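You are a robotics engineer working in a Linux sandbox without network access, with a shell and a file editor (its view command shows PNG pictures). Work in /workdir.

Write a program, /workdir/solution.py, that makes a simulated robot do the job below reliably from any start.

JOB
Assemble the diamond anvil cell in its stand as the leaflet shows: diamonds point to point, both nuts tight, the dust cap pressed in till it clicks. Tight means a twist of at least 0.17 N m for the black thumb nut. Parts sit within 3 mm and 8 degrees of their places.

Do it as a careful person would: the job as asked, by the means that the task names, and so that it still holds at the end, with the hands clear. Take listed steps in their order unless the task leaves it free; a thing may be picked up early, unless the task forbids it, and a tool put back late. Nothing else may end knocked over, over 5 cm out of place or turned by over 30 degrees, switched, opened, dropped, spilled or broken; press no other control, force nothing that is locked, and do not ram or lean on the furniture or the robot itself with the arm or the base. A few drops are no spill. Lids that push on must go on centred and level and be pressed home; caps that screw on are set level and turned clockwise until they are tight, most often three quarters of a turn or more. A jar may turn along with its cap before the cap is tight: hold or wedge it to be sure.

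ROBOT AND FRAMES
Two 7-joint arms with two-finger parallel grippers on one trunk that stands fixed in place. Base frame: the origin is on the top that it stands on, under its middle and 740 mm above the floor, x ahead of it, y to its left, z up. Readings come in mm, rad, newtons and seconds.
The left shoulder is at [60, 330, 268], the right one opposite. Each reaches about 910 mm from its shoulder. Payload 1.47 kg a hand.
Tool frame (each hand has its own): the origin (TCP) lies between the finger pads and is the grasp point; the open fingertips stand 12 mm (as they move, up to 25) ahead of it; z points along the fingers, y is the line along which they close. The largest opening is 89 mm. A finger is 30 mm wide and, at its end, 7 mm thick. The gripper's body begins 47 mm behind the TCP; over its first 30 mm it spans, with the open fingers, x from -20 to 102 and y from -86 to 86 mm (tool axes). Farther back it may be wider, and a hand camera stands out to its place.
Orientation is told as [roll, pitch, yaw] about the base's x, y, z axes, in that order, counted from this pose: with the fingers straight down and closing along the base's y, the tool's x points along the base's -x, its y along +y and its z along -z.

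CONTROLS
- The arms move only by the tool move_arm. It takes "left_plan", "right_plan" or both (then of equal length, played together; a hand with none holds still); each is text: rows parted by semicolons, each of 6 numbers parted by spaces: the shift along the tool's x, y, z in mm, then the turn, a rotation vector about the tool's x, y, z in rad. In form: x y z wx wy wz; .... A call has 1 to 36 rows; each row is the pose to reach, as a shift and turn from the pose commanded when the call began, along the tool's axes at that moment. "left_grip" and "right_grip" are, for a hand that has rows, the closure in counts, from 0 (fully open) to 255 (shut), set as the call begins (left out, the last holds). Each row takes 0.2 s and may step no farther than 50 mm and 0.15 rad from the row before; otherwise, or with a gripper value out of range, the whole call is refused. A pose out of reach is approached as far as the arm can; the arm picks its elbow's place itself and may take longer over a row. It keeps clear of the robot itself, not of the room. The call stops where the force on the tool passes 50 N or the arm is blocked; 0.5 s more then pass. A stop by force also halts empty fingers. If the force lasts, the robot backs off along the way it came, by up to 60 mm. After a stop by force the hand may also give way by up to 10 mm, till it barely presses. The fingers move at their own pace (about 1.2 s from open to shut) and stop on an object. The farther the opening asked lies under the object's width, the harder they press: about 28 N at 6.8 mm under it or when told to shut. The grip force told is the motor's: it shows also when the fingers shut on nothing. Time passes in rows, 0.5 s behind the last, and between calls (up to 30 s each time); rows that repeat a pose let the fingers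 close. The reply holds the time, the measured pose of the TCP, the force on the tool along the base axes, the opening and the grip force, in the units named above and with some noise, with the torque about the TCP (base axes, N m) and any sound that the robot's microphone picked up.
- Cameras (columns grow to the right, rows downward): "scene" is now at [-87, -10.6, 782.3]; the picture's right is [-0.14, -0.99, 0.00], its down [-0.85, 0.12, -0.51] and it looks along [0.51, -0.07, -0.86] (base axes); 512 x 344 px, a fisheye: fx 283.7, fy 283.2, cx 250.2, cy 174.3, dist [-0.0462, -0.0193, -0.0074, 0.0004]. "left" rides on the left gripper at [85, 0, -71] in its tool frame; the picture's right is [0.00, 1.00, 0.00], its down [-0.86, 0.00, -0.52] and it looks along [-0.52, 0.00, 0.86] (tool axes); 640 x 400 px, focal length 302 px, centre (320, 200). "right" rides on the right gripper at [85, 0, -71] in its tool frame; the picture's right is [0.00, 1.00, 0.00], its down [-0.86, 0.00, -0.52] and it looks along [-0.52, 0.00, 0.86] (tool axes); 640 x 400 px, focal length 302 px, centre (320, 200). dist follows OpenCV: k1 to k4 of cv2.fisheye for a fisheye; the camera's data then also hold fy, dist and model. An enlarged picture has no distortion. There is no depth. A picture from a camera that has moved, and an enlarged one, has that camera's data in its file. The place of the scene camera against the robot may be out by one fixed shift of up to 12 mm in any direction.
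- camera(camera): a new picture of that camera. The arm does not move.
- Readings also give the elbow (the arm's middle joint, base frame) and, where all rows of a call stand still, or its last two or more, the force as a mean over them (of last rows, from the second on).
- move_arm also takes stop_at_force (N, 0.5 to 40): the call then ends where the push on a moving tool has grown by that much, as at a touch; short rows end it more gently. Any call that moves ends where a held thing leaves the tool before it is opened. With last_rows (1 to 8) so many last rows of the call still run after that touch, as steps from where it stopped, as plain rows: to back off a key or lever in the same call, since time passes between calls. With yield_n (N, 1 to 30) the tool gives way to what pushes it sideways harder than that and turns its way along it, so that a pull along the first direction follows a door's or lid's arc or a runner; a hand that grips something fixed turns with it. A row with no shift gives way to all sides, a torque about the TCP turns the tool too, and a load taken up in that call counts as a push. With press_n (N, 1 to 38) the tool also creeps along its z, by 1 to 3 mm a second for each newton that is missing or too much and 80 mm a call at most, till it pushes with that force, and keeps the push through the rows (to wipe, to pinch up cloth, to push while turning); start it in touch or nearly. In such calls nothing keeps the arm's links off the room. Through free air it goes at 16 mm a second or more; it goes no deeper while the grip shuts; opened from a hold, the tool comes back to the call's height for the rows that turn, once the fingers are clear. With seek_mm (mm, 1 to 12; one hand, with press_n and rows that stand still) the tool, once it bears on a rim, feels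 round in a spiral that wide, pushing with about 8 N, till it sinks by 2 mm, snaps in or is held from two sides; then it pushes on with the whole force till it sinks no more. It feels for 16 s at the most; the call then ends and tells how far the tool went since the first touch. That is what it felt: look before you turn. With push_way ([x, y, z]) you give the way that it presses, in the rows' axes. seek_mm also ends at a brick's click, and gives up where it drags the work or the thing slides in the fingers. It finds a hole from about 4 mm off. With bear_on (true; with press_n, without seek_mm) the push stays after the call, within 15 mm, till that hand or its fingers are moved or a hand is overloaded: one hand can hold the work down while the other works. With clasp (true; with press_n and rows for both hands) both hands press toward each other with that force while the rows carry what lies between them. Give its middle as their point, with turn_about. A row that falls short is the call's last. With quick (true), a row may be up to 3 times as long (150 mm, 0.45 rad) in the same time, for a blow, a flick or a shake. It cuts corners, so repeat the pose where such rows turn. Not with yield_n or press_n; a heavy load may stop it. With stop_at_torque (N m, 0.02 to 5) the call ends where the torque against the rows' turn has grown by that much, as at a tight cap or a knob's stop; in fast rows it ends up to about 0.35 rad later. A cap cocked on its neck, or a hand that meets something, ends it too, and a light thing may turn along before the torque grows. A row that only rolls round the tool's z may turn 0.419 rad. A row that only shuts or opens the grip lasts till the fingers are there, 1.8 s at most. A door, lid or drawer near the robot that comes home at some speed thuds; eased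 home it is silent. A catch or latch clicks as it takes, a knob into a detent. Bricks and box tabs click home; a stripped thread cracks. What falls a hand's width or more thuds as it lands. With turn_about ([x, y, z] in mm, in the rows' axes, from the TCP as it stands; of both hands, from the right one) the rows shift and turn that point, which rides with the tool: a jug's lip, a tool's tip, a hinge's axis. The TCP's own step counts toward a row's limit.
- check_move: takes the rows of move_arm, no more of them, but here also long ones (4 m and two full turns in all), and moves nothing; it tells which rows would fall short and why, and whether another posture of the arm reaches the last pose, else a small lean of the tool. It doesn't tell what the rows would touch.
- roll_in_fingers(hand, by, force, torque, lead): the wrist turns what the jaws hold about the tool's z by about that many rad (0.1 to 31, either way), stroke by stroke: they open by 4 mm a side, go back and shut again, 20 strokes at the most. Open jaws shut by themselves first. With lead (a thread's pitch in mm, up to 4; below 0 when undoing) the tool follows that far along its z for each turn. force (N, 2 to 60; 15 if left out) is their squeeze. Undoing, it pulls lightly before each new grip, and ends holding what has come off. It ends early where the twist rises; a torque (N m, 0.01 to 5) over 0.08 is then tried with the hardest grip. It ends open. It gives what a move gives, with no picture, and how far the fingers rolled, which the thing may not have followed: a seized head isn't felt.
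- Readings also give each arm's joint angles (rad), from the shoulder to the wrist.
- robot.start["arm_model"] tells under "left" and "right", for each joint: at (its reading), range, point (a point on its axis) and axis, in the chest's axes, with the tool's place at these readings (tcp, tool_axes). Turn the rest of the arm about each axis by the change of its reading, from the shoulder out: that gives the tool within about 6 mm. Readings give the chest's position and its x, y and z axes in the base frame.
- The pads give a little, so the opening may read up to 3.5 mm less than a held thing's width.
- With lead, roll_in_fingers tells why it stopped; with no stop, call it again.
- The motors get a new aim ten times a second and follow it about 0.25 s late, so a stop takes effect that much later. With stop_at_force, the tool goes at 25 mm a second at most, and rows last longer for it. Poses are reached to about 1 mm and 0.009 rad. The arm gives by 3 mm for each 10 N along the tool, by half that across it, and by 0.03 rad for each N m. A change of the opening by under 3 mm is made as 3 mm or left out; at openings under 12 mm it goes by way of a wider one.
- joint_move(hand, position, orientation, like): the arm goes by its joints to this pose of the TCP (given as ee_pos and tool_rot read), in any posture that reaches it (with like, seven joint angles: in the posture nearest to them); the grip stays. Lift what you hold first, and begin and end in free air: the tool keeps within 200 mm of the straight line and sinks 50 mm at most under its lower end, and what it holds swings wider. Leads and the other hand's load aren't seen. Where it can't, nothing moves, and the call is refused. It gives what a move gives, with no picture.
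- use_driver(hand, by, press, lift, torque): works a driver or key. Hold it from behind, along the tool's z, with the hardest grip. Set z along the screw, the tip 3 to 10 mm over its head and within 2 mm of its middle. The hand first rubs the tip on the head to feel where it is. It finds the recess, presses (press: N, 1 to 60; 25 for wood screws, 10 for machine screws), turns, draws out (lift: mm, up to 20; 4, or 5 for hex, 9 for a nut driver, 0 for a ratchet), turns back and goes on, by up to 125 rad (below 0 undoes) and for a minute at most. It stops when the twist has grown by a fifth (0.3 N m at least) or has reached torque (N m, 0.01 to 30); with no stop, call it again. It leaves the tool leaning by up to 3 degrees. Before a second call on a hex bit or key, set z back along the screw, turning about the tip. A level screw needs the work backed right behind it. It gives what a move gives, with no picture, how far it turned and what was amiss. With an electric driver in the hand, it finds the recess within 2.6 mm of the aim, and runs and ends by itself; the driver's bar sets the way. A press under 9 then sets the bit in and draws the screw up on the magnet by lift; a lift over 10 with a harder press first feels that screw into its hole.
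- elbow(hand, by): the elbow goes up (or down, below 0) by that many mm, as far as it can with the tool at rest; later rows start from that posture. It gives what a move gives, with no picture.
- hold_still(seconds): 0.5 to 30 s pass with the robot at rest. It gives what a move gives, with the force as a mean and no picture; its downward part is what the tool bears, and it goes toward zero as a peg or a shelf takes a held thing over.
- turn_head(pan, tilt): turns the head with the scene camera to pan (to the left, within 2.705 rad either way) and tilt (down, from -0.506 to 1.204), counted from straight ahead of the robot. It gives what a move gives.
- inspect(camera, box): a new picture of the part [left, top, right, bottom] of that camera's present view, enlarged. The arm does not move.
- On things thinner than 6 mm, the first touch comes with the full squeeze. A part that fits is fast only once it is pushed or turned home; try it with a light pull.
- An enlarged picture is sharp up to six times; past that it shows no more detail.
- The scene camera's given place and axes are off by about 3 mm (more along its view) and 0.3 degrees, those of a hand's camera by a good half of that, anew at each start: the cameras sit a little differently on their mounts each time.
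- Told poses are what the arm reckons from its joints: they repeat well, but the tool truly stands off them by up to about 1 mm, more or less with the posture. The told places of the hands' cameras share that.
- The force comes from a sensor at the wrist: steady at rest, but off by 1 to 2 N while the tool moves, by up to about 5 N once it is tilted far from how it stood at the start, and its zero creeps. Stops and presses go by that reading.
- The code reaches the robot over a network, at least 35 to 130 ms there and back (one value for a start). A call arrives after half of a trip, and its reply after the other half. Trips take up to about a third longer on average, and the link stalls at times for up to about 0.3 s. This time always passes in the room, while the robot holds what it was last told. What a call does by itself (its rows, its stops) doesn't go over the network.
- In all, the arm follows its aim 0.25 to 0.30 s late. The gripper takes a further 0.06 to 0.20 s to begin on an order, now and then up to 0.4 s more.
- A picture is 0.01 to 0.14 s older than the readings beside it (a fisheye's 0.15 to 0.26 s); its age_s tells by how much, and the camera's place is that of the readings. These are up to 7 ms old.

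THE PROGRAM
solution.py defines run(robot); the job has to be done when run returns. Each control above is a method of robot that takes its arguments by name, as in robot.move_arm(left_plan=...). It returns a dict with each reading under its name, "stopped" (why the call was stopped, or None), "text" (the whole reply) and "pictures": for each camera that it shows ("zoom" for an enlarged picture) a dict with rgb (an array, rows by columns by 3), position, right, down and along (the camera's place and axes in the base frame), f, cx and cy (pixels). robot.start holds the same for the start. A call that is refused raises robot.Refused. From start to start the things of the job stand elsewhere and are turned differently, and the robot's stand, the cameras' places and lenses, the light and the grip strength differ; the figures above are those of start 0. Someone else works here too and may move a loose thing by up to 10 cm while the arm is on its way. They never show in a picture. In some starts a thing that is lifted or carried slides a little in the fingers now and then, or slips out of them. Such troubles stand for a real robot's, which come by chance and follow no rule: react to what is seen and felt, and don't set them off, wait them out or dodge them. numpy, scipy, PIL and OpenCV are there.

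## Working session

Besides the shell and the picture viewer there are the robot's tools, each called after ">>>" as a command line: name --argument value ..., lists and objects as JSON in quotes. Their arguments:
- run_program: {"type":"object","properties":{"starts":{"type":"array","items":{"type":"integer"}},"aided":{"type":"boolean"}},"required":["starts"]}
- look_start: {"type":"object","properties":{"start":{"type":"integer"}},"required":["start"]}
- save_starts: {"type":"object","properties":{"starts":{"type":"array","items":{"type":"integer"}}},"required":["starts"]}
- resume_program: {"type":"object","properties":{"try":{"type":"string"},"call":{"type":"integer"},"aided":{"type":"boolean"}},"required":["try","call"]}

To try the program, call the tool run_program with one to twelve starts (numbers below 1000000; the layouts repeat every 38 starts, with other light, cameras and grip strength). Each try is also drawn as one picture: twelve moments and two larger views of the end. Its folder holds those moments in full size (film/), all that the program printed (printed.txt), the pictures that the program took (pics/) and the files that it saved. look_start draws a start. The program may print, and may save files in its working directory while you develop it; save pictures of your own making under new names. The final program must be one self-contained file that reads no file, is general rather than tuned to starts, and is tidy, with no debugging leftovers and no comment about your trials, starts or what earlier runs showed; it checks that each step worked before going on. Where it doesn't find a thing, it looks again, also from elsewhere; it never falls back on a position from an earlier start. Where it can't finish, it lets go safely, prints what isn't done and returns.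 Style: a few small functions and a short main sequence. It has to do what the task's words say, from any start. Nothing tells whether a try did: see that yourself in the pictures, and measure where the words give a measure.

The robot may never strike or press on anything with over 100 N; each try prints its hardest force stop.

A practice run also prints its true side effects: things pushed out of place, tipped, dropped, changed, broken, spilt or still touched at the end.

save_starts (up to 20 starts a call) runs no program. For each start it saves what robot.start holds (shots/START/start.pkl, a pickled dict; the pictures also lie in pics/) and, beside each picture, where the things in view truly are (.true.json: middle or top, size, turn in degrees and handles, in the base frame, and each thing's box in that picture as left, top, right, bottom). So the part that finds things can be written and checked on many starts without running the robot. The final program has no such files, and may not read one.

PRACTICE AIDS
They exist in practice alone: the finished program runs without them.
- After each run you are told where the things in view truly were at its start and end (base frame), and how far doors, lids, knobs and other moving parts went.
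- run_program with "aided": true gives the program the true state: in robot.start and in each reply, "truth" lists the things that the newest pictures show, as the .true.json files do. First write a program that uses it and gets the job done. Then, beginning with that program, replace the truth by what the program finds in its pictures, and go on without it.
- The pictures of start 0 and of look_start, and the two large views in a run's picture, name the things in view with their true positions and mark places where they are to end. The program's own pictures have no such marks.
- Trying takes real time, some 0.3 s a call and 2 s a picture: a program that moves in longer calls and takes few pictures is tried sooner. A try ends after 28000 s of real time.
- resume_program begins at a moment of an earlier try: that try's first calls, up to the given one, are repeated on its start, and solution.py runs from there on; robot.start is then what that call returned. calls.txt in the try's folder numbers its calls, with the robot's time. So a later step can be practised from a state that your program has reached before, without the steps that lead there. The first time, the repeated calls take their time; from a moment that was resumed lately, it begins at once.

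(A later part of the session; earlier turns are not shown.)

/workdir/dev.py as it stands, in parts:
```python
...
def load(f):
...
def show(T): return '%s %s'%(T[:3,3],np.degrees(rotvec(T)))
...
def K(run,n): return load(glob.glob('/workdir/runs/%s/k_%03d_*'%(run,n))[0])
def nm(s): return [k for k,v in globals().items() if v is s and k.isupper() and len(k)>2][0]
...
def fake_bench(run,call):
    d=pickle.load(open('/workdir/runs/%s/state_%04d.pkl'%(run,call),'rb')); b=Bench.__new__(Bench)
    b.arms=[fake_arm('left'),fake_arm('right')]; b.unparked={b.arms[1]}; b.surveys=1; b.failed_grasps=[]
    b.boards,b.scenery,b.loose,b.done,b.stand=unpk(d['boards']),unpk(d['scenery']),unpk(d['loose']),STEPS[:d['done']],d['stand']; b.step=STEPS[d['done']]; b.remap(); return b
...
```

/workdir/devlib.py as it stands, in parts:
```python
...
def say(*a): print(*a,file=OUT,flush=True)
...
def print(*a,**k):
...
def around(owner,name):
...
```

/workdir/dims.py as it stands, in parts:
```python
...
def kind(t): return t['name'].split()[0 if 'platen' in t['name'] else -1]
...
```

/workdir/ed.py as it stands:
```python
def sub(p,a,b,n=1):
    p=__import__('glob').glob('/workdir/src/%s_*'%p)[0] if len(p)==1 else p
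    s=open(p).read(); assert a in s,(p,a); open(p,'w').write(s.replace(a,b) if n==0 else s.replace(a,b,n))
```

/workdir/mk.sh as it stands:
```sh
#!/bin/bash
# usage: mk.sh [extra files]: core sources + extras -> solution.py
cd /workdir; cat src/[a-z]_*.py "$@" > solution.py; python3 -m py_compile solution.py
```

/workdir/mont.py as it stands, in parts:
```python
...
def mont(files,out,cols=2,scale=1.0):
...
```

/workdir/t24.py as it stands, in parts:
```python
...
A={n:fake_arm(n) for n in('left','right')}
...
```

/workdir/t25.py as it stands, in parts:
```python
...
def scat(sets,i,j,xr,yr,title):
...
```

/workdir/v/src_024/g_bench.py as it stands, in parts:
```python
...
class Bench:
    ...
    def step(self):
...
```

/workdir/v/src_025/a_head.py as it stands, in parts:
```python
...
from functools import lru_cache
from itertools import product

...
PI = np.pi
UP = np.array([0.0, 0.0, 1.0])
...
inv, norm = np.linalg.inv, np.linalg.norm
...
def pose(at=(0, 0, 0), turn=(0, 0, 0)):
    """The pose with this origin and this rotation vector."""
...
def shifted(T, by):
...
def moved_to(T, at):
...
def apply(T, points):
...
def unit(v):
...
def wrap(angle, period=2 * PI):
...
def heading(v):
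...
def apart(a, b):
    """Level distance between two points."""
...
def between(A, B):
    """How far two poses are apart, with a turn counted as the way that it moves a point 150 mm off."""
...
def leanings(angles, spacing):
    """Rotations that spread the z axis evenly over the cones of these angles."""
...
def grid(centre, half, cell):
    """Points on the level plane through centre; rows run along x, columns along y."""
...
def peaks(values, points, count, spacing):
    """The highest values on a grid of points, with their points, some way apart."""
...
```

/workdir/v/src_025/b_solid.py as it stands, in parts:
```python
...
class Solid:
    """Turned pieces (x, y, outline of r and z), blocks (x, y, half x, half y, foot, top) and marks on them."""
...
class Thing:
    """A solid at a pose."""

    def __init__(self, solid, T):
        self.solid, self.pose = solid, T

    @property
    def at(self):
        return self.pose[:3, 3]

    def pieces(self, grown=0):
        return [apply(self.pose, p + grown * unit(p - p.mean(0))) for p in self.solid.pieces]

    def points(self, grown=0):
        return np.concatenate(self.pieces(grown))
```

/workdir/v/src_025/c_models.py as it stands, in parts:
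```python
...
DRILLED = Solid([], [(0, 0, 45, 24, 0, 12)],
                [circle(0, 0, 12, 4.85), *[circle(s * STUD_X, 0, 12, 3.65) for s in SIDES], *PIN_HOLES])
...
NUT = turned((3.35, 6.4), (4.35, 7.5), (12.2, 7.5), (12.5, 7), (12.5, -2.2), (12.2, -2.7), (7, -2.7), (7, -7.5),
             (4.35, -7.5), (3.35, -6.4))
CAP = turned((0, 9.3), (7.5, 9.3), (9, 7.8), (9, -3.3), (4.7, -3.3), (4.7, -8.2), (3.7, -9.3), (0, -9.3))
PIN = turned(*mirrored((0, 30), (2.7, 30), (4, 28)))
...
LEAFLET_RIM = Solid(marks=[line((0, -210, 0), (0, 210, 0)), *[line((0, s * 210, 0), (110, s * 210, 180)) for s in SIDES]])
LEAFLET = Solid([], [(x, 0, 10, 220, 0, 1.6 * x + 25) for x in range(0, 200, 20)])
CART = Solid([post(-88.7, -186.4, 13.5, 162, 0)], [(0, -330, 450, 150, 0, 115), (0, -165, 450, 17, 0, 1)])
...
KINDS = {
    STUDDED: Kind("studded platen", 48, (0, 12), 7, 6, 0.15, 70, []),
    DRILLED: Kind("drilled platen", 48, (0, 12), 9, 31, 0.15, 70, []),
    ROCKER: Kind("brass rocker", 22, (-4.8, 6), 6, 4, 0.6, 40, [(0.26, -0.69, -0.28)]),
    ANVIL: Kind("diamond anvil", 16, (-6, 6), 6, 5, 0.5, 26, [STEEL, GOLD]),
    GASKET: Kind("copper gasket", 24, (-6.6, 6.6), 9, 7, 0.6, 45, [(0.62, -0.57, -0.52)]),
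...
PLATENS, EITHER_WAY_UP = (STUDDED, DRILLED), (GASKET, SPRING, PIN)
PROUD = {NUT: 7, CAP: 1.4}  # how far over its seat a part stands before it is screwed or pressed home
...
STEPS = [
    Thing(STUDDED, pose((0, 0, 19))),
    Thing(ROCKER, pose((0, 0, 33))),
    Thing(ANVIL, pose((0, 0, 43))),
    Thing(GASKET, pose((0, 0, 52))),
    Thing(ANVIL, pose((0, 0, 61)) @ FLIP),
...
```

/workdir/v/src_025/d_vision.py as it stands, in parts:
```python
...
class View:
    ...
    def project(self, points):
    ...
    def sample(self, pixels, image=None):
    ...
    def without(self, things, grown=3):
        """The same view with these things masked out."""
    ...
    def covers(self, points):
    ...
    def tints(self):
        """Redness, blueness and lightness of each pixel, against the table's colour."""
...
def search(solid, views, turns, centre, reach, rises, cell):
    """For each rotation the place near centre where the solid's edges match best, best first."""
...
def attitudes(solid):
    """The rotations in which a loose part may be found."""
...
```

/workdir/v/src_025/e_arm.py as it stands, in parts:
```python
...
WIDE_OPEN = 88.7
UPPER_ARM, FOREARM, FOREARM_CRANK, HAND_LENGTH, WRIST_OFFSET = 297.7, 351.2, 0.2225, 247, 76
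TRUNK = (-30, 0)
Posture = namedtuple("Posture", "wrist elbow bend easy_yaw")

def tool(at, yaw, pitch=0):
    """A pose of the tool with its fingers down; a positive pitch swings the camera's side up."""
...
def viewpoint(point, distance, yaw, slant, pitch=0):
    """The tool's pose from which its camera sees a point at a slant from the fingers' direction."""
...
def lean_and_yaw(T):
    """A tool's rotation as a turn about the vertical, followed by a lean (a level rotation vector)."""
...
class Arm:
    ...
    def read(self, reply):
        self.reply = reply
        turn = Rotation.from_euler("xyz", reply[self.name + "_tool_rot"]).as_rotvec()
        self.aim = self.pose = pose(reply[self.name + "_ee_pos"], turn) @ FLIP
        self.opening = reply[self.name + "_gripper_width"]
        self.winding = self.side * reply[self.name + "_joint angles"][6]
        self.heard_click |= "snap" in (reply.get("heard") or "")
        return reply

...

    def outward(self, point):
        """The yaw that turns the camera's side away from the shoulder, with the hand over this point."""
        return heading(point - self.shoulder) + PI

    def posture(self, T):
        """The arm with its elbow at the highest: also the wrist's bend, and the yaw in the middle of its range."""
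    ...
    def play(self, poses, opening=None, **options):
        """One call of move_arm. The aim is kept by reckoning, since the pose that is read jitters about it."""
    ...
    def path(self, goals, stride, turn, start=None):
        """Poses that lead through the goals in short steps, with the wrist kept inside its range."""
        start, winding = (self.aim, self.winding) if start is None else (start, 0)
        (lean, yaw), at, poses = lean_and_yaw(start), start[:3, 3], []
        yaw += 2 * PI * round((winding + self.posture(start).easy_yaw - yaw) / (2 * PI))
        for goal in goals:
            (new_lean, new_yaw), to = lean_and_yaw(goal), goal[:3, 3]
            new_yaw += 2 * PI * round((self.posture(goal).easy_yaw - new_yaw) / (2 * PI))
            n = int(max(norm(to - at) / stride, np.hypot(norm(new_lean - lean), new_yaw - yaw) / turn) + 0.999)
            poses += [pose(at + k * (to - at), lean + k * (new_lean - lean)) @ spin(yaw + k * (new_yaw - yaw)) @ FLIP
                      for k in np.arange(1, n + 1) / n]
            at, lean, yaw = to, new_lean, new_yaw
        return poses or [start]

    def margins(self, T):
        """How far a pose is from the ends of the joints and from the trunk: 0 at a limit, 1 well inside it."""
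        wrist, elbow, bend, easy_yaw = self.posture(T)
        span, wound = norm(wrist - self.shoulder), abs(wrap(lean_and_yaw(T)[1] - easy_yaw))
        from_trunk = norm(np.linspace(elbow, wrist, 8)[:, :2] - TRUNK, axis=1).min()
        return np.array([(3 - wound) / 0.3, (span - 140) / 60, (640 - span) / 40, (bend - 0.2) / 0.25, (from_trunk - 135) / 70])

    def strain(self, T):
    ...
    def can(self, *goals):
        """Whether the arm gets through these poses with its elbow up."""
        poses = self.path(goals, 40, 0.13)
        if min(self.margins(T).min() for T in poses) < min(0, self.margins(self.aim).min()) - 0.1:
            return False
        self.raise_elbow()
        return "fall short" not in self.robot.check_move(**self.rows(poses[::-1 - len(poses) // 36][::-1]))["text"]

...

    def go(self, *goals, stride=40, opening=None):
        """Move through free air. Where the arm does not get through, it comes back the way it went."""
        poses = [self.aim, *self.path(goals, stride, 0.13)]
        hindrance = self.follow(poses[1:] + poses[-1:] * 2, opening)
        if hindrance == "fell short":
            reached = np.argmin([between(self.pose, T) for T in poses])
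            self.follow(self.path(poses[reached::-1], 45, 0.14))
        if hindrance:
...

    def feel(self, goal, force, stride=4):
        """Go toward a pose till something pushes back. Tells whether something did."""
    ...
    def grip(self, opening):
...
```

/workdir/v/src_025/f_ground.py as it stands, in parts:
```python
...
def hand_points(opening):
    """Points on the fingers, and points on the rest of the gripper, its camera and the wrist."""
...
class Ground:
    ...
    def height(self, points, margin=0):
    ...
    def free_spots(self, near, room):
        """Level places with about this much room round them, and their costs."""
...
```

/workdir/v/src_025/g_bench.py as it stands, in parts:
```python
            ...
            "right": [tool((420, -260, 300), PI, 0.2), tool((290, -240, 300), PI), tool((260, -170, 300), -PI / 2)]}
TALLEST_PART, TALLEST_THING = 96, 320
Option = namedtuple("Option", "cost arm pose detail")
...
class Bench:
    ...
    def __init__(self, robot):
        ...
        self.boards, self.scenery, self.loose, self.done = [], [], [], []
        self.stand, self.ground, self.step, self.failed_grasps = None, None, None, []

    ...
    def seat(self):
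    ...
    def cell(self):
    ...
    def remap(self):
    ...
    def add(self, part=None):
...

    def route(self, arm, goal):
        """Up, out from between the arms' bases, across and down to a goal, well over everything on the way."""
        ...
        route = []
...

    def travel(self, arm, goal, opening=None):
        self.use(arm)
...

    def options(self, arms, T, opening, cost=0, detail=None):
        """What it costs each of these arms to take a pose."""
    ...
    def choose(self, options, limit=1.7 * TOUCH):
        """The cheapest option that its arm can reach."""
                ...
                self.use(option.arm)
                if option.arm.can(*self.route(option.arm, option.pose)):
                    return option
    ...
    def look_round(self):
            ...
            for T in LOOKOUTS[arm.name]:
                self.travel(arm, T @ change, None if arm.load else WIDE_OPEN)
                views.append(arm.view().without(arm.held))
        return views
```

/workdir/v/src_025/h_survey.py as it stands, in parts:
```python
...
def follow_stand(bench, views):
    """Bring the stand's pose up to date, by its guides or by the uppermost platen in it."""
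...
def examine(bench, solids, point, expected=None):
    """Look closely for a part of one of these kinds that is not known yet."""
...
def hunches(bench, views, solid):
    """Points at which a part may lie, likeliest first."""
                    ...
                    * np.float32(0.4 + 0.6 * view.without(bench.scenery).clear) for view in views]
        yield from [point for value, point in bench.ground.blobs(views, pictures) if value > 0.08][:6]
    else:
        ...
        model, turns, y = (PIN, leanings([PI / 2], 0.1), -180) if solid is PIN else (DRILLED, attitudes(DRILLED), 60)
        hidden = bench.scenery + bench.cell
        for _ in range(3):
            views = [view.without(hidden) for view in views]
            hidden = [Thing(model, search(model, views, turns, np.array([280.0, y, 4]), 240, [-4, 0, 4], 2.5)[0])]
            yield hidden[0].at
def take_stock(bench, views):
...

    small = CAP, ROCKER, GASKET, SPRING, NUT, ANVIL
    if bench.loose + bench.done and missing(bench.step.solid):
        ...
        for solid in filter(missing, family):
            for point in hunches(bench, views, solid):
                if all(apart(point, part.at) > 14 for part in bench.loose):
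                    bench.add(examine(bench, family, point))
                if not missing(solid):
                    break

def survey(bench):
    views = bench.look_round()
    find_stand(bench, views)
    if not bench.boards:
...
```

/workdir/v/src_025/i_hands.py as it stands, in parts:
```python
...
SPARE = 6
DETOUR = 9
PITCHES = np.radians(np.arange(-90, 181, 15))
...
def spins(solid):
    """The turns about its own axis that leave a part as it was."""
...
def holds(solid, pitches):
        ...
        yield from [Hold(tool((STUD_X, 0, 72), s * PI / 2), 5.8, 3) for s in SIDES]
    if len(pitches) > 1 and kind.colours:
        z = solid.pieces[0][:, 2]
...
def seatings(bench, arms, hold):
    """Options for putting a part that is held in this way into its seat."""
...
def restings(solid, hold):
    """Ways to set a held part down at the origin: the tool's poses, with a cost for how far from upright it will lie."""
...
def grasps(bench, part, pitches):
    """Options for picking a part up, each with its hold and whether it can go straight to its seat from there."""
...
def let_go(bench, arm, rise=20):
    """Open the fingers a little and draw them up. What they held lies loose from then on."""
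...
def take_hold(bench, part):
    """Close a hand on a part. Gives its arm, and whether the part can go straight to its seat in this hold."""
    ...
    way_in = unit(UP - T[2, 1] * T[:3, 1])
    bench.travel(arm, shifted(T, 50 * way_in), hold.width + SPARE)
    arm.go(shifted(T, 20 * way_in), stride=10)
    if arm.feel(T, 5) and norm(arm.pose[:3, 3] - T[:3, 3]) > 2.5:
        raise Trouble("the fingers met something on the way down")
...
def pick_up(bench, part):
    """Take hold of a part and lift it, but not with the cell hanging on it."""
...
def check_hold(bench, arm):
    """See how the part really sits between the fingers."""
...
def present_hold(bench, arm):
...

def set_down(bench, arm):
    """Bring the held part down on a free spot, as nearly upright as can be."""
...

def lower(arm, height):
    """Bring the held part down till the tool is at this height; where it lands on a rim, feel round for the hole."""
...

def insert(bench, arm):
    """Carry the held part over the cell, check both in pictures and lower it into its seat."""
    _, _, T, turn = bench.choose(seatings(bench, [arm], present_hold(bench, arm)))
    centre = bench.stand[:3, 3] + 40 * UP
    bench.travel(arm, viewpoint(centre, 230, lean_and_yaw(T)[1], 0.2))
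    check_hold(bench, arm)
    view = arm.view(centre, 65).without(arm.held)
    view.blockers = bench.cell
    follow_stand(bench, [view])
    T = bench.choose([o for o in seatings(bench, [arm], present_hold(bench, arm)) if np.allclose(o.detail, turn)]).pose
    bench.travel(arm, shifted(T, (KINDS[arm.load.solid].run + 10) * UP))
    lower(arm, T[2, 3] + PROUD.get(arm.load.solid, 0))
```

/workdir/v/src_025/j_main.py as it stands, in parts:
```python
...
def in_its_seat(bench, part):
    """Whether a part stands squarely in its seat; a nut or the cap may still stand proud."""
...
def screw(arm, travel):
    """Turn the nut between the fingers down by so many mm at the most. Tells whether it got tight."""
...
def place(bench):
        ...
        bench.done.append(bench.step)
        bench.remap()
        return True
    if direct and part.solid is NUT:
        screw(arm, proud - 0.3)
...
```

View /workdir/v/a.png

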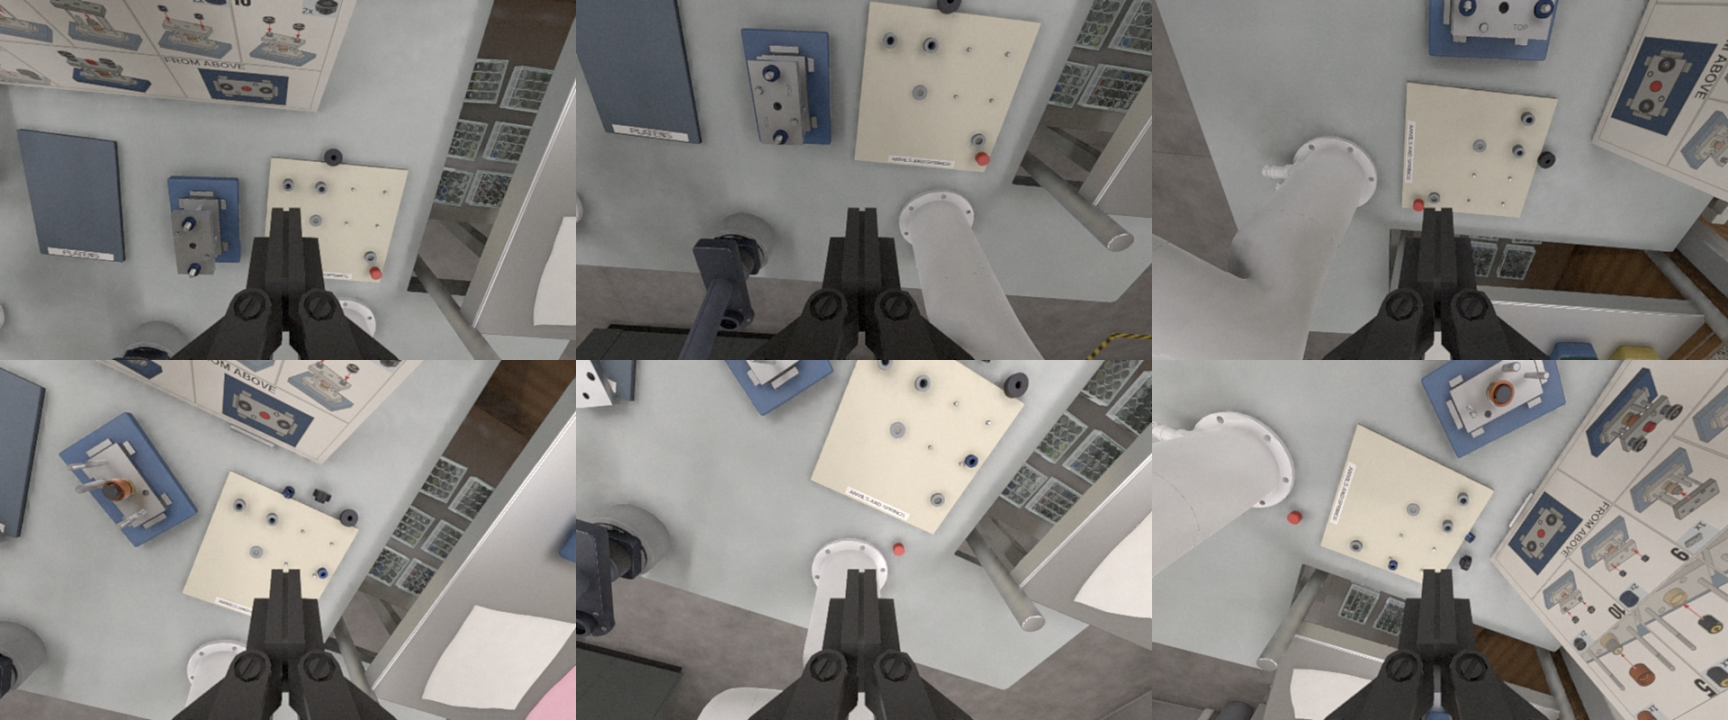

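```bash
cd /workdir && export OMP_NUM_THREADS=1 OPENBLAS_NUM_THREADS=1 && cat > t27.py <<'E'
from t25 import *
def f2(a,T):
    P=a.posture(T); p=apply(T,H); d=lambda q:np.hypot(q[:,0]+.17*q[:,2],q[:,1]).min()
    return [d(np.linspace(P.elbow,P.wrist,8)),d(p),apart(P.wrist,a.shoulder),np.hypot(p[:,0]-60,p[:,1]+330)[p[:,2]<330].min(initial=300)]
Q=collections.defaultdict(list)
for name,poses,text in D:
    m=re.search(r'\(row (\d+): ([^;)]*)',text)
    if m and 'body' in m[2]: Q[name,0].append(f2(A[name],poses[int(m[1])-1]))
    if not m: Q[name,1].append(f2(A[name],poses[-1]))
S=lambda n:[(Q[n,1],(0,170,0)),([q for q in Q[n,0] if q[2]>120 and q[3]>82],(0,0,255))]
mont([scat(S('right'),0,1,(0,250),(0,250),'R fore/hand'),scat(S('left'),0,1,(0,250),(0,250),'L')],'v/a.png',3,1)
for n in('left','right'): print(n,np.array(Q[n,1]).min(0),np.array(S(n)[1][0]).max(0))
E
python3 t27.py; grep -c "left the tool" runs/02[345]*/log.txt | tr '\n' ' '; grep -h "in hand" runs/025_start[45]/log.txt runs/024_start[45]/log.txt| awk '{print}' | grep -E "true t([3-9]|[1-9][0-9]|17[0-6]) " | cut -c1-140
```

```text
left [ 75.88  11.57 295.78  79.69] [270.8  235.88 522.57 226.28]
right [101.81   7.66  98.25  64.14] [326.47 254.4  305.6  228.94]
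runs/023_start17/log.txt:0 runs/024_start0/log.txt:0 runs/024_start1/log.txt:0 runs/024_start11/log.txt:0 runs/024_start2/log.txt:0 runs/024_start3/log.txt:0 runs/024_start4/log.txt:2 runs/024_start5/log.txt:1 runs/024_start8/log.txt:0 runs/025_start0/log.txt:0 runs/025_start1/log.txt:0 runs/025_start11/log.txt:0 runs/025_start17/log.txt:0 runs/025_start2/log.txt:0 runs/025_start4/log.txt:2 runs/025_start5/log.txt:2 runs/025_start8/log.txt:0   in hand k20 [ 1.1  0.9 -1.3] [-1.   0.2 -1.5] err [ 0.2 -0.8  0.6] true t30 ROCKER:79/0.89
  in hand k24 [-0.7  0.4  0.4] [2.5 0.1 0.4] err [ 0.1 -1.3 -0.1] true t3 ANVIL:59/0.88
  in hand k28 [0.3 0.9 0.9] [ 0.2 -0.   0.4] err [-0.5 -0.9  0.1] true t15 GASKET:96/0.75
  in hand k48 [-1.2  0.7 -0.2] [ 0.8 -0.4  1.4] err [ 0.4 -1.   0.4] true t30 SPRING:54/0.95
  in hand k56 [0.1 0.9 0.1] [ 2.8 -2.4  0.1] err [-0.2 -1.4  0.5] true t4 NUT:82/0.83
  in hand k20 [-0.  -0.4 -0.2] [-0.   0.3  0. ] err [-0.6  0.7  0.3] true t15 ROCKER:83/0.83
  in hand k22 [ 0.7  1.  -0.3] [1.3 0.4 2.2] err [-0.  -1.   0.4] true t30 ROCKER:81/0.87
  in hand k52 [0.2 0.7 0.2] [ 0.   0.1 -0. ] err [-0.8 -0.5  0.2] true t15 GASKET:87/0.73
  in hand k83 [-0.3  0.4  0.2] [ 0.  -0.1 -0. ] err [ 0.2 -0.2  0.4] true t15 SPRING:54/0.83
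  in hand k93 [0.4 0.4 0.1] [ 2.5 -1.8  0. ] err [-0.3 -1.3  0.3] true t3 NUT:81/0.83
  in hand k105 [-1.2  0.4  0.2] [ 0.8  0.  -0.7] err [-0.4 -0.5 -0.6] true t30 CAP:43/0.88
  in hand k20 [-0.3 -0.2 -0.2] [-0.1  0.1  0. ] err [-0.9  0.7  0.6] true t15 ROCKER:83/0.82
  in hand k28 [ 0.1 -0.2  0.4] [1.  0.1 1. ] err [-0.9  0.9 -0.2] true t30 ANVIL:50/0.92
  in hand k52 [-0.3 -0.1 -0.1] [-2.8  0.1 -1.5] err [-0.6  0.7 -0.3] true t45 SPRING:45/0.94
```

```bash
cd /workdir && python3 - <<'E'
from ed import sub
# arm margins
sub('e','TRUNK = (-30, 0)\n','TRUNK_SLANT = (-0.17, 0)\n')
sub('e','''        span, wound = norm(wrist - self.shoulder), abs(wrap(lean_and_yaw(T)[1] - easy_yaw))
        from_trunk = norm(np.linspace(elbow, wrist, 8)[:, :2] - TRUNK, axis=1).min()
        return np.array([(3 - wound) / 0.3, (span - 140) / 60, (640 - span) / 40, (bend - 0.2) / 0.25, (from_trunk - 135) / 70])
''','''        from_trunk = min(apart(p, np.multiply(TRUNK_SLANT, p[2])) for p in np.linspace(elbow, wrist, 5))
        return np.array([(3 - abs(wrap(lean_and_yaw(T)[1] - easy_yaw))) / 0.3, (bend - 0.2) / 0.25, (from_trunk - 125) / 50,
                         (apart(wrist, self.shoulder) - 115) / 40, (640 - norm(wrist - self.shoulder)) / 40])
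''')
sub('e','''        self.heard_click |=''','''        self.load = self.load if self.opening > 3 else None
        self.heard_click |=''')
# route
s=open('src/g_bench.py').read()
a=s.index('    def route('); b=s.index('    def travel(')
s=s[:a]+'''    def clearances(self, arm, poses):
        """The least heights of the tool at these poses. A part is carried low, so that it cannot fall far."""
        points = np.concatenate([*hand_points(round(arm.opening)), *(arm.load.pieces() if arm.load else hand_points(20))])
        swept = np.array([apply(T, points) - T[2, 3] * UP for T in poses])
        heights, unknown = self.ground.height(swept, 14), SMALL_PART if arm.load and not self.lost else TALLEST_PART
        return (np.maximum(heights * (heights < TALLEST_THING), unknown) - swept[..., 2]).max(1) + 14

    def route(self, arm, goal):
        """Up, out from between the arms' bases, across and down to a goal, over everything on the way."""
        def way_out(T):
            T = shifted(T, max(0, 125 - apart(T[:3, 3], arm.shoulder)) * unit((T[:3, 3] - arm.shoulder) * (1, 1, 0)))
            return T, shifted(T, (max(0, 260 - T[0, 3]) * (between(arm.aim, goal) > 150), 0, 0))

        if self.ground is None:
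            return [goal]
        poses = [way_out(arm.aim)[0], *arm.path([way_out(arm.aim)[1], *way_out(goal)[::-1]], 20 if arm.load else 40, 0.13)]
        levels = ndimage.maximum_filter1d(self.clearances(arm, poses), 3)
        levels = np.minimum(np.maximum.accumulate(levels), np.maximum.accumulate(levels[::-1])[::-1])
        levels = levels if arm.load else np.maximum(levels, [T[2, 3] for T in poses])
        return [moved_to(T, (*T[:2, 3], level)) for T, level in zip(poses, levels)] + [goal]

'''+s[b:]
open('src/g_bench.py','w').write(s)
E
grep -n "def path" -A14 src/e_arm.py | head -3
```

```text
102:    def path(self, goals, stride, turn, start=None):
103-        """Poses that lead through the goals in short steps, with the wrist kept inside its range."""
104-        start, winding = (self.aim, self.winding) if start is None else (start, 0)
```

```bash
cd /workdir && python3 - <<'E'
from ed import sub
sub('e','''    def outward(self''','''    @property
    def stride(self):
        return 20 if self.load else 40

    def outward(self''')
sub('e','''    def path(self, goals, stride, turn, start=None):
        """Poses that lead through the goals in short steps, with the wrist kept inside its range."""
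        start, winding = (self.aim, self.winding) if start is None else (start, 0)
        (lean, yaw), at, poses = lean_and_yaw(start), start[:3, 3], []
        yaw += 2 * PI * round((winding + self.posture(start).easy_yaw - yaw) / (2 * PI))
''','''    def path(self, goals, stride, turn=0.13):
        """Poses that lead through the goals in short steps, with the wrist kept inside its range."""
        (lean, yaw), at, poses = lean_and_yaw(self.aim), self.aim[:3, 3], []
        yaw += 2 * PI * round((self.winding + self.posture(self.aim).easy_yaw - yaw) / (2 * PI))
''')
sub('e','return poses or [start]','return poses or [self.aim]')
sub('e','self.path(goals, 40, 0.13)','self.path(goals, 40)')
sub('e','''def go(self, *goals, stride=40, opening=None):''','''def go(self, *goals, stride=None, opening=None):''')
sub('e','self.path(goals, stride, 0.13)]','self.path(goals, stride or self.stride)]')
sub('g','20 if arm.load else 40, 0.13)]','arm.stride)]')
sub('g','TALLEST_PART, TALLEST_THING = 96, 320','SMALL_PART, TALLEST_PART, TALLEST_THING = 24, 96, 320')
sub('g','''option.arm.can(*self.route(option.arm, option.pose)):''','''option.arm.can(*self.route(option.arm, shifted(option.pose, 30 * UP)), option.pose):''')
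sub('g','''                self.travel(arm, T @ change, None if arm.load else WIDE_OPEN)
                views.append(arm.view().without(arm.held))
''','''                self.travel(arm, T @ change, WIDE_OPEN)
                views.append(arm.view())
''')
sub('g','''self.stand, self.ground, self.step, self.failed_grasps = None, None, None, []''','''self.stand = self.ground = self.step = None
        self.failed_grasps, self.examined = [], []''')
sub('h','''def survey(bench):
    views''','''def survey(bench):
    empty_hands(bench)
    views''')
sub('h','''    bench.remap()
    empty_hands(bench)
''','''    bench.remap()
''')
sub('a','from itertools import product','from itertools import islice, product')
sub('h','''if value > 0.08][:6]''','''if value > 0.08]''')
sub('h','''        hidden = bench.scenery + bench.cell
        for _ in range(3):
            views = [view.without(hidden) for view in views]
''','''        hidden = bench.scenery + bench.cell[solid is PIN:]
        for _ in range(10):
            views = [view.without(hidden, 1) for view in views]
''')
sub('h','''    small = CAP''','''    def untried(point):
        known = [part.at for part in bench.loose]
        known += [at for when, kinds, at in bench.examined if kinds == family and bench.surveys - when < 2]
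        return all(norm(point - at) > 13 for at in known)

    small = CAP''')
sub('h','''            for point in hunches(bench, views, solid):
                if all(apart(point, part.at) > 14 for part in bench.loose):
                    bench.add(examine(bench, family, point))
''','''            for point in islice(filter(untried, hunches(bench, views, solid)), 5):
                bench.add(examine(bench, family, point))
                bench.examined.append((bench.surveys, family, point))
''')
sub('c','''LEAFLET = Solid([], [(x, 0, 10, 220, 0, 1.6 * x + 25) for x in range(0, 200, 20)])''','''LEAFLET = Solid([], [(x + 4, 0, 4, 214, 1.3 * x, 1.6 * x + 14) for x in range(0, 200, 8)])''')
# hands
sub('i','if len(pitches) > 1 and kind.colours:','if len(pitches) > 1 and solid not in PLATENS:')
sub('i','''    bench.travel(arm, shifted(T, 50 * way_in), hold.width + SPARE)
    arm.go(shifted(T, 20 * way_in), stride=10)
''','''    bench.travel(arm, shifted(T, max(30, part.points()[:, 2].max() + 40 - T[2, 3]) * way_in), hold.width + SPARE)
''')
s=open('src/i_hands.py').read()
a=s.index('def set_down('); b=s.index('def lower(')
s=s[:a]+'''def landings(bench, arm):
    """Options for setting the held part down on a free spot. One that stays on its side must be easy to right from there."""
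    hold, solid = present_hold(bench, arm), arm.load.solid
    spots = bench.ground.free_spots(arm.pose[:3, 3], 70 if solid in (*PLATENS, PIN) else 42)
    for (cost, T), (way, spot), turn in product(restings(solid, hold), spots, spins(None)):
        for option in bench.options([arm], shifted(turn @ T, spot), hold.width + SPARE, cost + way):
            lying = option.pose @ inv(hold.pose)
            righting = bench.options([arm], tool(lying[:3, 3] + 32 * UP, heading(lying[:3, 2]) + PI, -0.3), 30)
            later = min([2 * DETOUR, *(o.cost for o in righting)]) if abs(lying[2, 2]) < 0.5 else 0
            yield option._replace(cost=option.cost + later)


def set_down(bench, arm):
    """Put the held part down, as nearly upright as can be."""
    T = bench.choose(landings(bench, arm), np.inf).pose
    bench.travel(arm, shifted(T, (TALLEST_PART if bench.lost else 30) * UP))
    arm.feel(shifted(T, 5 * UP), 4) or arm.feel(shifted(T, -8 * UP), 3, 1.2)
    let_go(bench, arm)


def empty_hands(bench):
    for arm in bench.arms:
        if arm.load:
            arm.grip(0)
        if arm.load:
            set_down(bench, arm)


'''+s[b:]
a=s.index('def insert(')
s=s[:a]+'''def insert(bench, arm):
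    """Carry the held part over the cell, check both in pictures and lower it into its seat."""
    solid, centre = arm.load.solid, bench.stand[:3, 3] + 40 * UP
    _, _, T, turn = bench.choose(seatings(bench, [arm], present_hold(bench, arm)))
    T = viewpoint(centre, 180, lean_and_yaw(T)[1], 0.26)
    bench.travel(arm, shifted(T, max(0, *bench.clearances(arm, [T]) - T[2, 3]) * UP))
    check_hold(bench, arm)
    view = arm.view(centre, 65).without(arm.held)
    view.blockers = bench.cell
    follow_stand(bench, [view])
    T = bench.choose([o for o in seatings(bench, [arm], present_hold(bench, arm)) if np.allclose(o.detail, turn)]).pose
    bench.travel(arm, shifted(T, (KINDS[solid].run + 10) * UP))
    lower(arm, T[2, 3] + PROUD.get(solid, 0))
'''
open('src/i_hands.py','w').write(s)
E
sed -n '/^def place/,/^def tighten/p' src/j_main.py
```

```text
def place(bench):
    """Look at the present step's part: tick it off if it sits in its place, else bring it nearer to that."""
    part = next_part(bench)
    if not in_its_seat(bench, part) and norm(part.at - bench.seat[:3, 3]) < 15:
        follow_stand(bench, bench.look(bench.stand[:3, 3] + 40 * UP, 65))
    proud = part.at[2] - bench.seat[2, 3]
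    if not in_its_seat(bench, part):
        (arm, direct), proud = pick_up(bench, part), PROUD.get(part.solid)
        (insert if direct else set_down)(bench, arm)
    elif part.solid is NUT and proud > 1.5:
        arm, direct = take_hold(bench, part)
    else:
        bench.done.append(bench.step)
        bench.remap()
        return True
    if direct and part.solid is NUT:
        screw(arm, proud - 0.3)
        bench.add(Thing(NUT, bench.seat))
    let_go(bench, arm)
    return False


def tighten(bench):
```

```bash
cd /workdir && python3 - <<'E'
from ed import sub
sub('j','''    proud = part.at[2] - bench.seat[2, 3]
    if not in_its_seat(bench, part):
        (arm, direct), proud = pick_up(bench, part), PROUD.get(part.solid)
        (insert if direct else set_down)(bench, arm)
    elif part.solid is NUT and proud > 1.5:
        arm, direct = take_hold(bench, part)
    else:
        bench.done.append(bench.step)
        bench.remap()
        return True
    if direct and part.solid is NUT:
        screw(arm, proud - 0.3)
        bench.add(Thing(NUT, bench.seat))
    let_go(bench, arm)
    return False
''','''    seated, proud = in_its_seat(bench, part), part.at[2] - bench.seat[2, 3]
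    if seated and (part.solid is not NUT or proud < 1.8):
        bench.done.append(bench.step)
        bench.remap()
        return True
    arm, direct = (take_hold if seated else pick_up)(bench, part)
    if not seated:
        (insert if direct else set_down)(bench, arm)
    if direct and part.solid is NUT:
        screw(arm, (proud if seated else PROUD[NUT]) - 0.4)
        bench.add(Thing(NUT, bench.seat))
    let_go(bench, arm)
    return False
''')
sub('i','''3, 1.2)
    let_go(bench, arm)
''','''3, 1.2)
''')
sub('i','''            set_down(bench, arm)
''','''            set_down(bench, arm)
            let_go(bench, arm)
''')
sub('j','TRIES = 8','TRIES = 12')
sub('c','PROUD = {NUT: 7,','PROUD = {NUT: 6.5,')
sub('c','0, 93.5)','0, 93.9)')
sub('h','''        model, turns, y = (PIN, leanings([PI / 2], 0.1), -180) if solid is PIN else (DRILLED, attitudes(DRILLED), 60)
''','''        model, turns = (PIN, leanings([PI / 2], 0.1)[:32]) if solid is PIN else (DRILLED, attitudes(DRILLED))
        areas = [((300, -160, 4), 260), (bench.boards[0].at + 12 * UP, 110), (bench.cell[0].at + 23 * UP, 80)]
''')
sub('h','''        for _ in range(10):
''','''        for centre, reach in [areas[k] for k in (0, 1, 0, 2) * 3] if solid is PIN else [((280, 60, 4), 240)] * 6:
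''')
sub('h','np.array([280.0, y, 4]), 240, [-4, 0, 4], 2.5)','np.float64(centre), reach, [0] if solid is PIN else [-4, 0, 4], 2 if solid is PIN else 2.5)')
sub('f','''TOUCH * (abs(points[..., 0] - 280) > 130)''','''TOUCH * (abs(points[..., :2] - (280, -90)) > (130, 230)).any(-1)''')
E
cat > drop.py <<'E'

RNG=np.random.default_rng(int(time.time()*1000)%2**31); DROPS={}; CUR=[None]
TRIES=9
@around(Arm,'follow')
def _(old,arm,poses,opening=None):
    if arm.load and len(poses)>9 and DROPS.get(CUR[0],0)>0:
        DROPS[CUR[0]]-=1; k=int(RNG.integers(1,min(len(poses)-4,30))); w=arm.opening
        arm.play(poses[:k]); arm.play(poses[k:k+4],w+12); arm.grip(0); say('  DROP at',poses[k+1][:3,3])
        return 'dropped'
    return old(arm,poses,opening)
@around(G,'persist')
def _(old,robot,bench,action):
    CUR[0]=bench.step; r=old(robot,bench,action)
    if not r: say('FAILED',nm(bench.step.solid)); FAILS.append(1)
    return r or len(FAILS)<2
FAILS=[]
JOB=[(place,STEPS[k]) for k in (0,5,6,1,2,3,4,7,8,9,12)]
for _,s in JOB: DROPS[s]=1
_p=print
def print(*a): say('!!',*a)
E
./mk.sh devlib.py drop.py; export OMP_NUM_THREADS=1 OPENBLAS_NUM_THREADS=1; sed -i 's/b.failed_grasps=\[\]/b.failed_grasps=[]; b.examined=[]; b.lost=False/' dev.py; cat > t28.py <<'E'
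from dev import *
b=fake_bench('025_start2',520); part=b.loose.pop(); b.remap()
o=b.choose(grasps(b,part,PITCHES)); print(o.cost,o.arm.name,show(o.pose),lean_and_yaw(o.pose),o.arm.margins(o.pose),o.detail[1])
for T in b.route(o.arm,shifted(o.pose,30*UP)): print(T[:3,3],o.arm.margins(T))
a=o.arm; a.pose=a.aim=shifted(o.pose,25*UP); a.opening=18; a.load=Thing(CAP,inv(o.pose)@part.pose); a.winding=wrap(lean_and_yaw(a.aim)[1]-a.posture(a.aim).easy_yaw)
t=time.time(); l=b.choose(landings(b,a),np.inf); print(l.cost,show(l.pose),time.time()-t)
for T in b.route(a,viewpoint(b.stand[:3,3]+40*UP,180,2,.26)): print(T[:3,3],o.arm.margins(T))
b=fake_bench('025_start5',357); 
for k in (40,47,61,82):
    d=K('025_start5',k); t=time.time(); print([tuple(p.round().astype(int).tolist()) for p in hunches(b,d['views'],PIN)],time.time()-t)
E
python3 t28.py
```

```text
6.309674102572413 right [  77.14 -251.07   36.6 ] [124.46  97.57 -33.35] (array([-0.51,  0.13,  0.  ]), np.float64(-1.8119050774724603)) [ 9.98  3.33  2.31  0.59 12.5 ] True
[ 330. -500.  320.] [8.13 4.84 3.09 3.2  6.37]
[ 323.64 -473.44  296.96] [8.09 4.63 2.99 2.66 7.18]
[ 317.27 -446.88  273.93] [8.12 4.47 3.08 2.21 7.92]
[ 310.91 -420.32  250.89] [8.21 4.36 3.37 1.86 8.59]
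[ 304.55 -393.76  227.85] [8.34 4.27 3.8  1.64 9.16]
[ 298.18 -367.2   204.82] [8.5  4.2  4.27 1.56 9.61]
[ 291.82 -340.64  181.78] [8.66 4.11 4.53 1.63 9.94]
[ 285.45 -314.08  158.74] [ 8.8   3.99  4.71  1.84 10.12]
[ 279.09 -287.53  141.13] [ 8.89  3.91  4.66  2.18 10.07]
[ 272.73 -260.97  141.13] [8.88 4.08 4.54 2.63 9.68]
[ 266.36 -234.41  140.94] [8.8  4.24 4.36 3.17 9.21]
[ 260.   -207.85  140.43] [8.68 4.4  4.1  3.78 8.68]
[ 225.31 -207.85  139.58] [8.87 4.52 3.76 3.22 9.19]
[ 190.61 -207.85  139.58] [9.1  4.67 3.31 2.72 9.63]
[ 155.92 -207.85  139.58] [9.38 4.82 2.84 2.29 9.99]
[ 121.22 -207.85  139.58] [ 9.69  4.96  2.41  1.94 10.28]
[  86.53 -207.85  139.58] [ 9.96  5.05  2.03  1.69 10.49]
[  77.14 -251.07   66.6 ] [ 9.97  4.11  2.37  0.59 12.32]
0.39678709666670325 [ 188.8  -267.2    43.96] [151.23  62.64 -40.52] 0.7606830596923828
[  86.53 -207.85   74.96] [ 9.97  3.89  1.86  1.69 11.2 ]
[  95.43 -246.75   74.96] [ 9.84  4.19  2.48  0.81 12.03]
[ 113.71 -242.43   74.96] [ 9.67  4.06  2.59  1.07 11.79]
[ 132.   -238.1    83.82] [ 9.51  4.13  2.75  1.35 11.45]
[ 150.28 -233.78   86.96] [ 9.37  4.07  2.91  1.65 11.15]
[ 168.57 -229.46   86.96] [ 9.25  3.96  3.09  1.97 10.85]
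[ 186.86 -225.14   86.96] [ 9.15  3.87  3.29  2.31 10.53]
[ 205.14 -220.81   86.96] [ 9.06  3.79  3.51  2.67 10.19]
[ 223.43 -216.49   86.96] [8.97 3.73 3.75 3.04 9.84]
[ 241.71 -212.17   86.96] [8.9  3.68 3.9  3.41 9.48]
[ 260.   -207.85   86.96] [8.83 3.65 4.07 3.8  9.11]
[ 260.   -198.26   86.96] [9.25 3.58 4.03 3.83 9.07]
[ 260.   -188.66   86.96] [9.67 3.51 3.99 3.86 9.03]
[ 260.   -179.07   86.96] [9.92 3.44 3.95 3.89 8.99]
[ 260.   -169.48   86.96] [9.5  3.36 3.91 3.92 8.96]
[ 260.   -159.89   86.96] [9.08 3.28 3.86 3.96 8.92]
[ 260.   -150.3    86.96] [8.66 3.2  3.82 3.99 8.88]
[ 260.   -140.71   86.96] [8.24 3.11 3.78 4.02 8.85]
[ 260.   -131.12   86.96] [7.83 3.02 3.74 4.05 8.82]
[ 260.   -121.53   92.14] [7.42 3.01 3.7  4.09 8.75]
[ 260.   -111.94  106.58] [7.02 3.11 3.68 4.12 8.61]
[ 260.   -102.34  109.61] [6.61 3.06 3.64 4.15 8.55]
[260.   -92.75 133.78] [6.21 3.29 3.63 4.19 8.3 ]
[260.   -83.16 143.45] [5.8  3.32 3.61 4.23 8.17]
[260.   -73.57 143.45] [5.38 3.21 3.57 4.27 8.15]
[260.   -63.98 143.45] [4.95 3.1  3.53 4.31 8.12]
[260.   -54.39 143.45] [4.53 2.99 3.49 4.35 8.09]
[260.   -44.8  148.25] [4.11 2.93 3.45 4.39 8.02]
[260.   -35.21 148.4 ] [3.69 2.82 3.41 4.44 7.99]
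[260.   -25.62 148.4 ] [3.27 2.69 3.36 4.48 7.96]
[260.   -16.02 151.17] [2.85 2.61 3.33 4.53 7.91]
[241.85 -16.02 151.17] [2.71 2.61 3.14 4.3  8.13]
[223.7  -16.02 151.17] [2.56 2.63 2.89 4.08 8.32]
[205.55 -16.02 151.17] [2.41 2.64 2.62 3.88 8.5 ]
[187.41 -16.02 149.93] [2.24 2.64 2.35 3.7  8.68]
[187.41 -16.02 142.97] [2.24 2.54 2.32 3.7  8.76]
[(350, -260, 38), (347, -307, 38), (230, -6, 4), (190, -308, 12), (320, -228, 4), (386, -80, 23), (262, -224, 4), (388, -266, 12), (262, -170, 4), (390, -132, 23), (432, -244, 4), (218, -220, 12), (288, -10, 4), (352, -178, 23)] 9.360672950744629
[(350, -260, 38), (347, -307, 38), (216, -222, 4), (190, -308, 12), (274, -226, 4), (274, -106, 23), (332, -228, 4), (184, -250, 12), (264, -8, 4), (312, -60, 23), (324, -12, 4), (190, -340, 12), (262, -172, 4), (350, -180, 23)] 10.338006496429443
[(350, -260, 38), (347, -307, 38), (216, -222, 4), (184, -264, 12), (274, -224, 4), (270, -174, 23), (286, -10, 4), (192, -302, 12), (344, -12, 4), (342, -190, 23), (208, 90, 4), (188, -338, 12), (228, -6, 4), (284, -94, 23)] 9.820140838623047
[(350, -260, 38), (347, -307, 38), (292, -10, 4), (218, -220, 12), (232, -6, 4), (276, -104, 23), (368, -10, 4), (276, -224, 12), (262, -172, 4), (386, -80, 23), (404, 42, 4), (334, -228, 12), (210, 90, 4), (354, -176, 23)] 11.136411666870117
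```

```bash
cd /workdir && export OMP_NUM_THREADS=1 OPENBLAS_NUM_THREADS=1; cat > t29.py <<'E'
from dev import *
b=fake_bench('025_start5',357); st=pickle.load(open('runs/025_start5/state_0357.pkl','rb'))
def vs(k):
    v=K('025_start5',k)['views']
    for i,w in enumerate(v): w.arm.mount,w.arm.white=st['arms'][i//3]
    return v
def texture(view):
    slope = norm(np.gradient(view.tints(), axis=(0, 1)), axis=(0, 3))
    return (slope ** 2 / (slope ** 2 + 0.04 ** 2)).astype(np.float32)
def drape(views,pictures):
    points = grid((280, -110, 0), 420, 2)
    points[..., 2] = ndimage.grey_opening(b.ground.height(points), 11) + 7
    total = sum(view.covers(points) * view.sample(view.project(points), p) for view, p in zip(views, pictures))
    n=sum(view.covers(points) for view in views)
    return points,ndimage.gaussian_filter(total / (n + .5), 2),n
def M(k):
    v=[w.without(b.loose+b.cell[1:]+b.scenery,1) for w in vs(k)]; return drape(v,[texture(w) for w in v])
P,ref,n0=M(1); ims=[]
for k in (40,47,61,82):
    _,now,n=M(k); d=ndimage.gaussian_filter(np.maximum(now-ndimage.grey_dilation(ref,3),0)*(n0>0),5)
    print([(round(float(v),2),*p.astype(int).tolist()) for v,p in peaks(d,P,5,40)])
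    ims+=[cv2.cvtColor((np.clip(x,0,1)*255).astype('u1')[::-1,::-1].copy(),8) for x in (now,d*6)]
mont(ims,'v/a.png',4,.9)
E
python3 t29.py
```

```text
[(0.16, 432, -228, 7), (0.12, 302, -108, 25), (0.11, 432, -268, 7), (0.07, -92, 176, 7), (0.06, -108, -318, 7)]
[(0.13, 432, -230, 7), (0.11, 302, -108, 25), (0.09, 432, -270, 7), (0.08, -108, -324, 7), (0.06, 348, -144, 25)]
[(0.13, 432, -232, 7), (0.1, -134, -398, 7), (0.09, 302, -108, 25), (0.07, 432, -272, 7), (0.06, 350, -142, 25)]
[(0.13, 430, -246, 7), (0.1, 302, -108, 25), (0.06, -86, -350, 7), (0.05, 348, -144, 25), (0.05, -126, 104, 7)]
```

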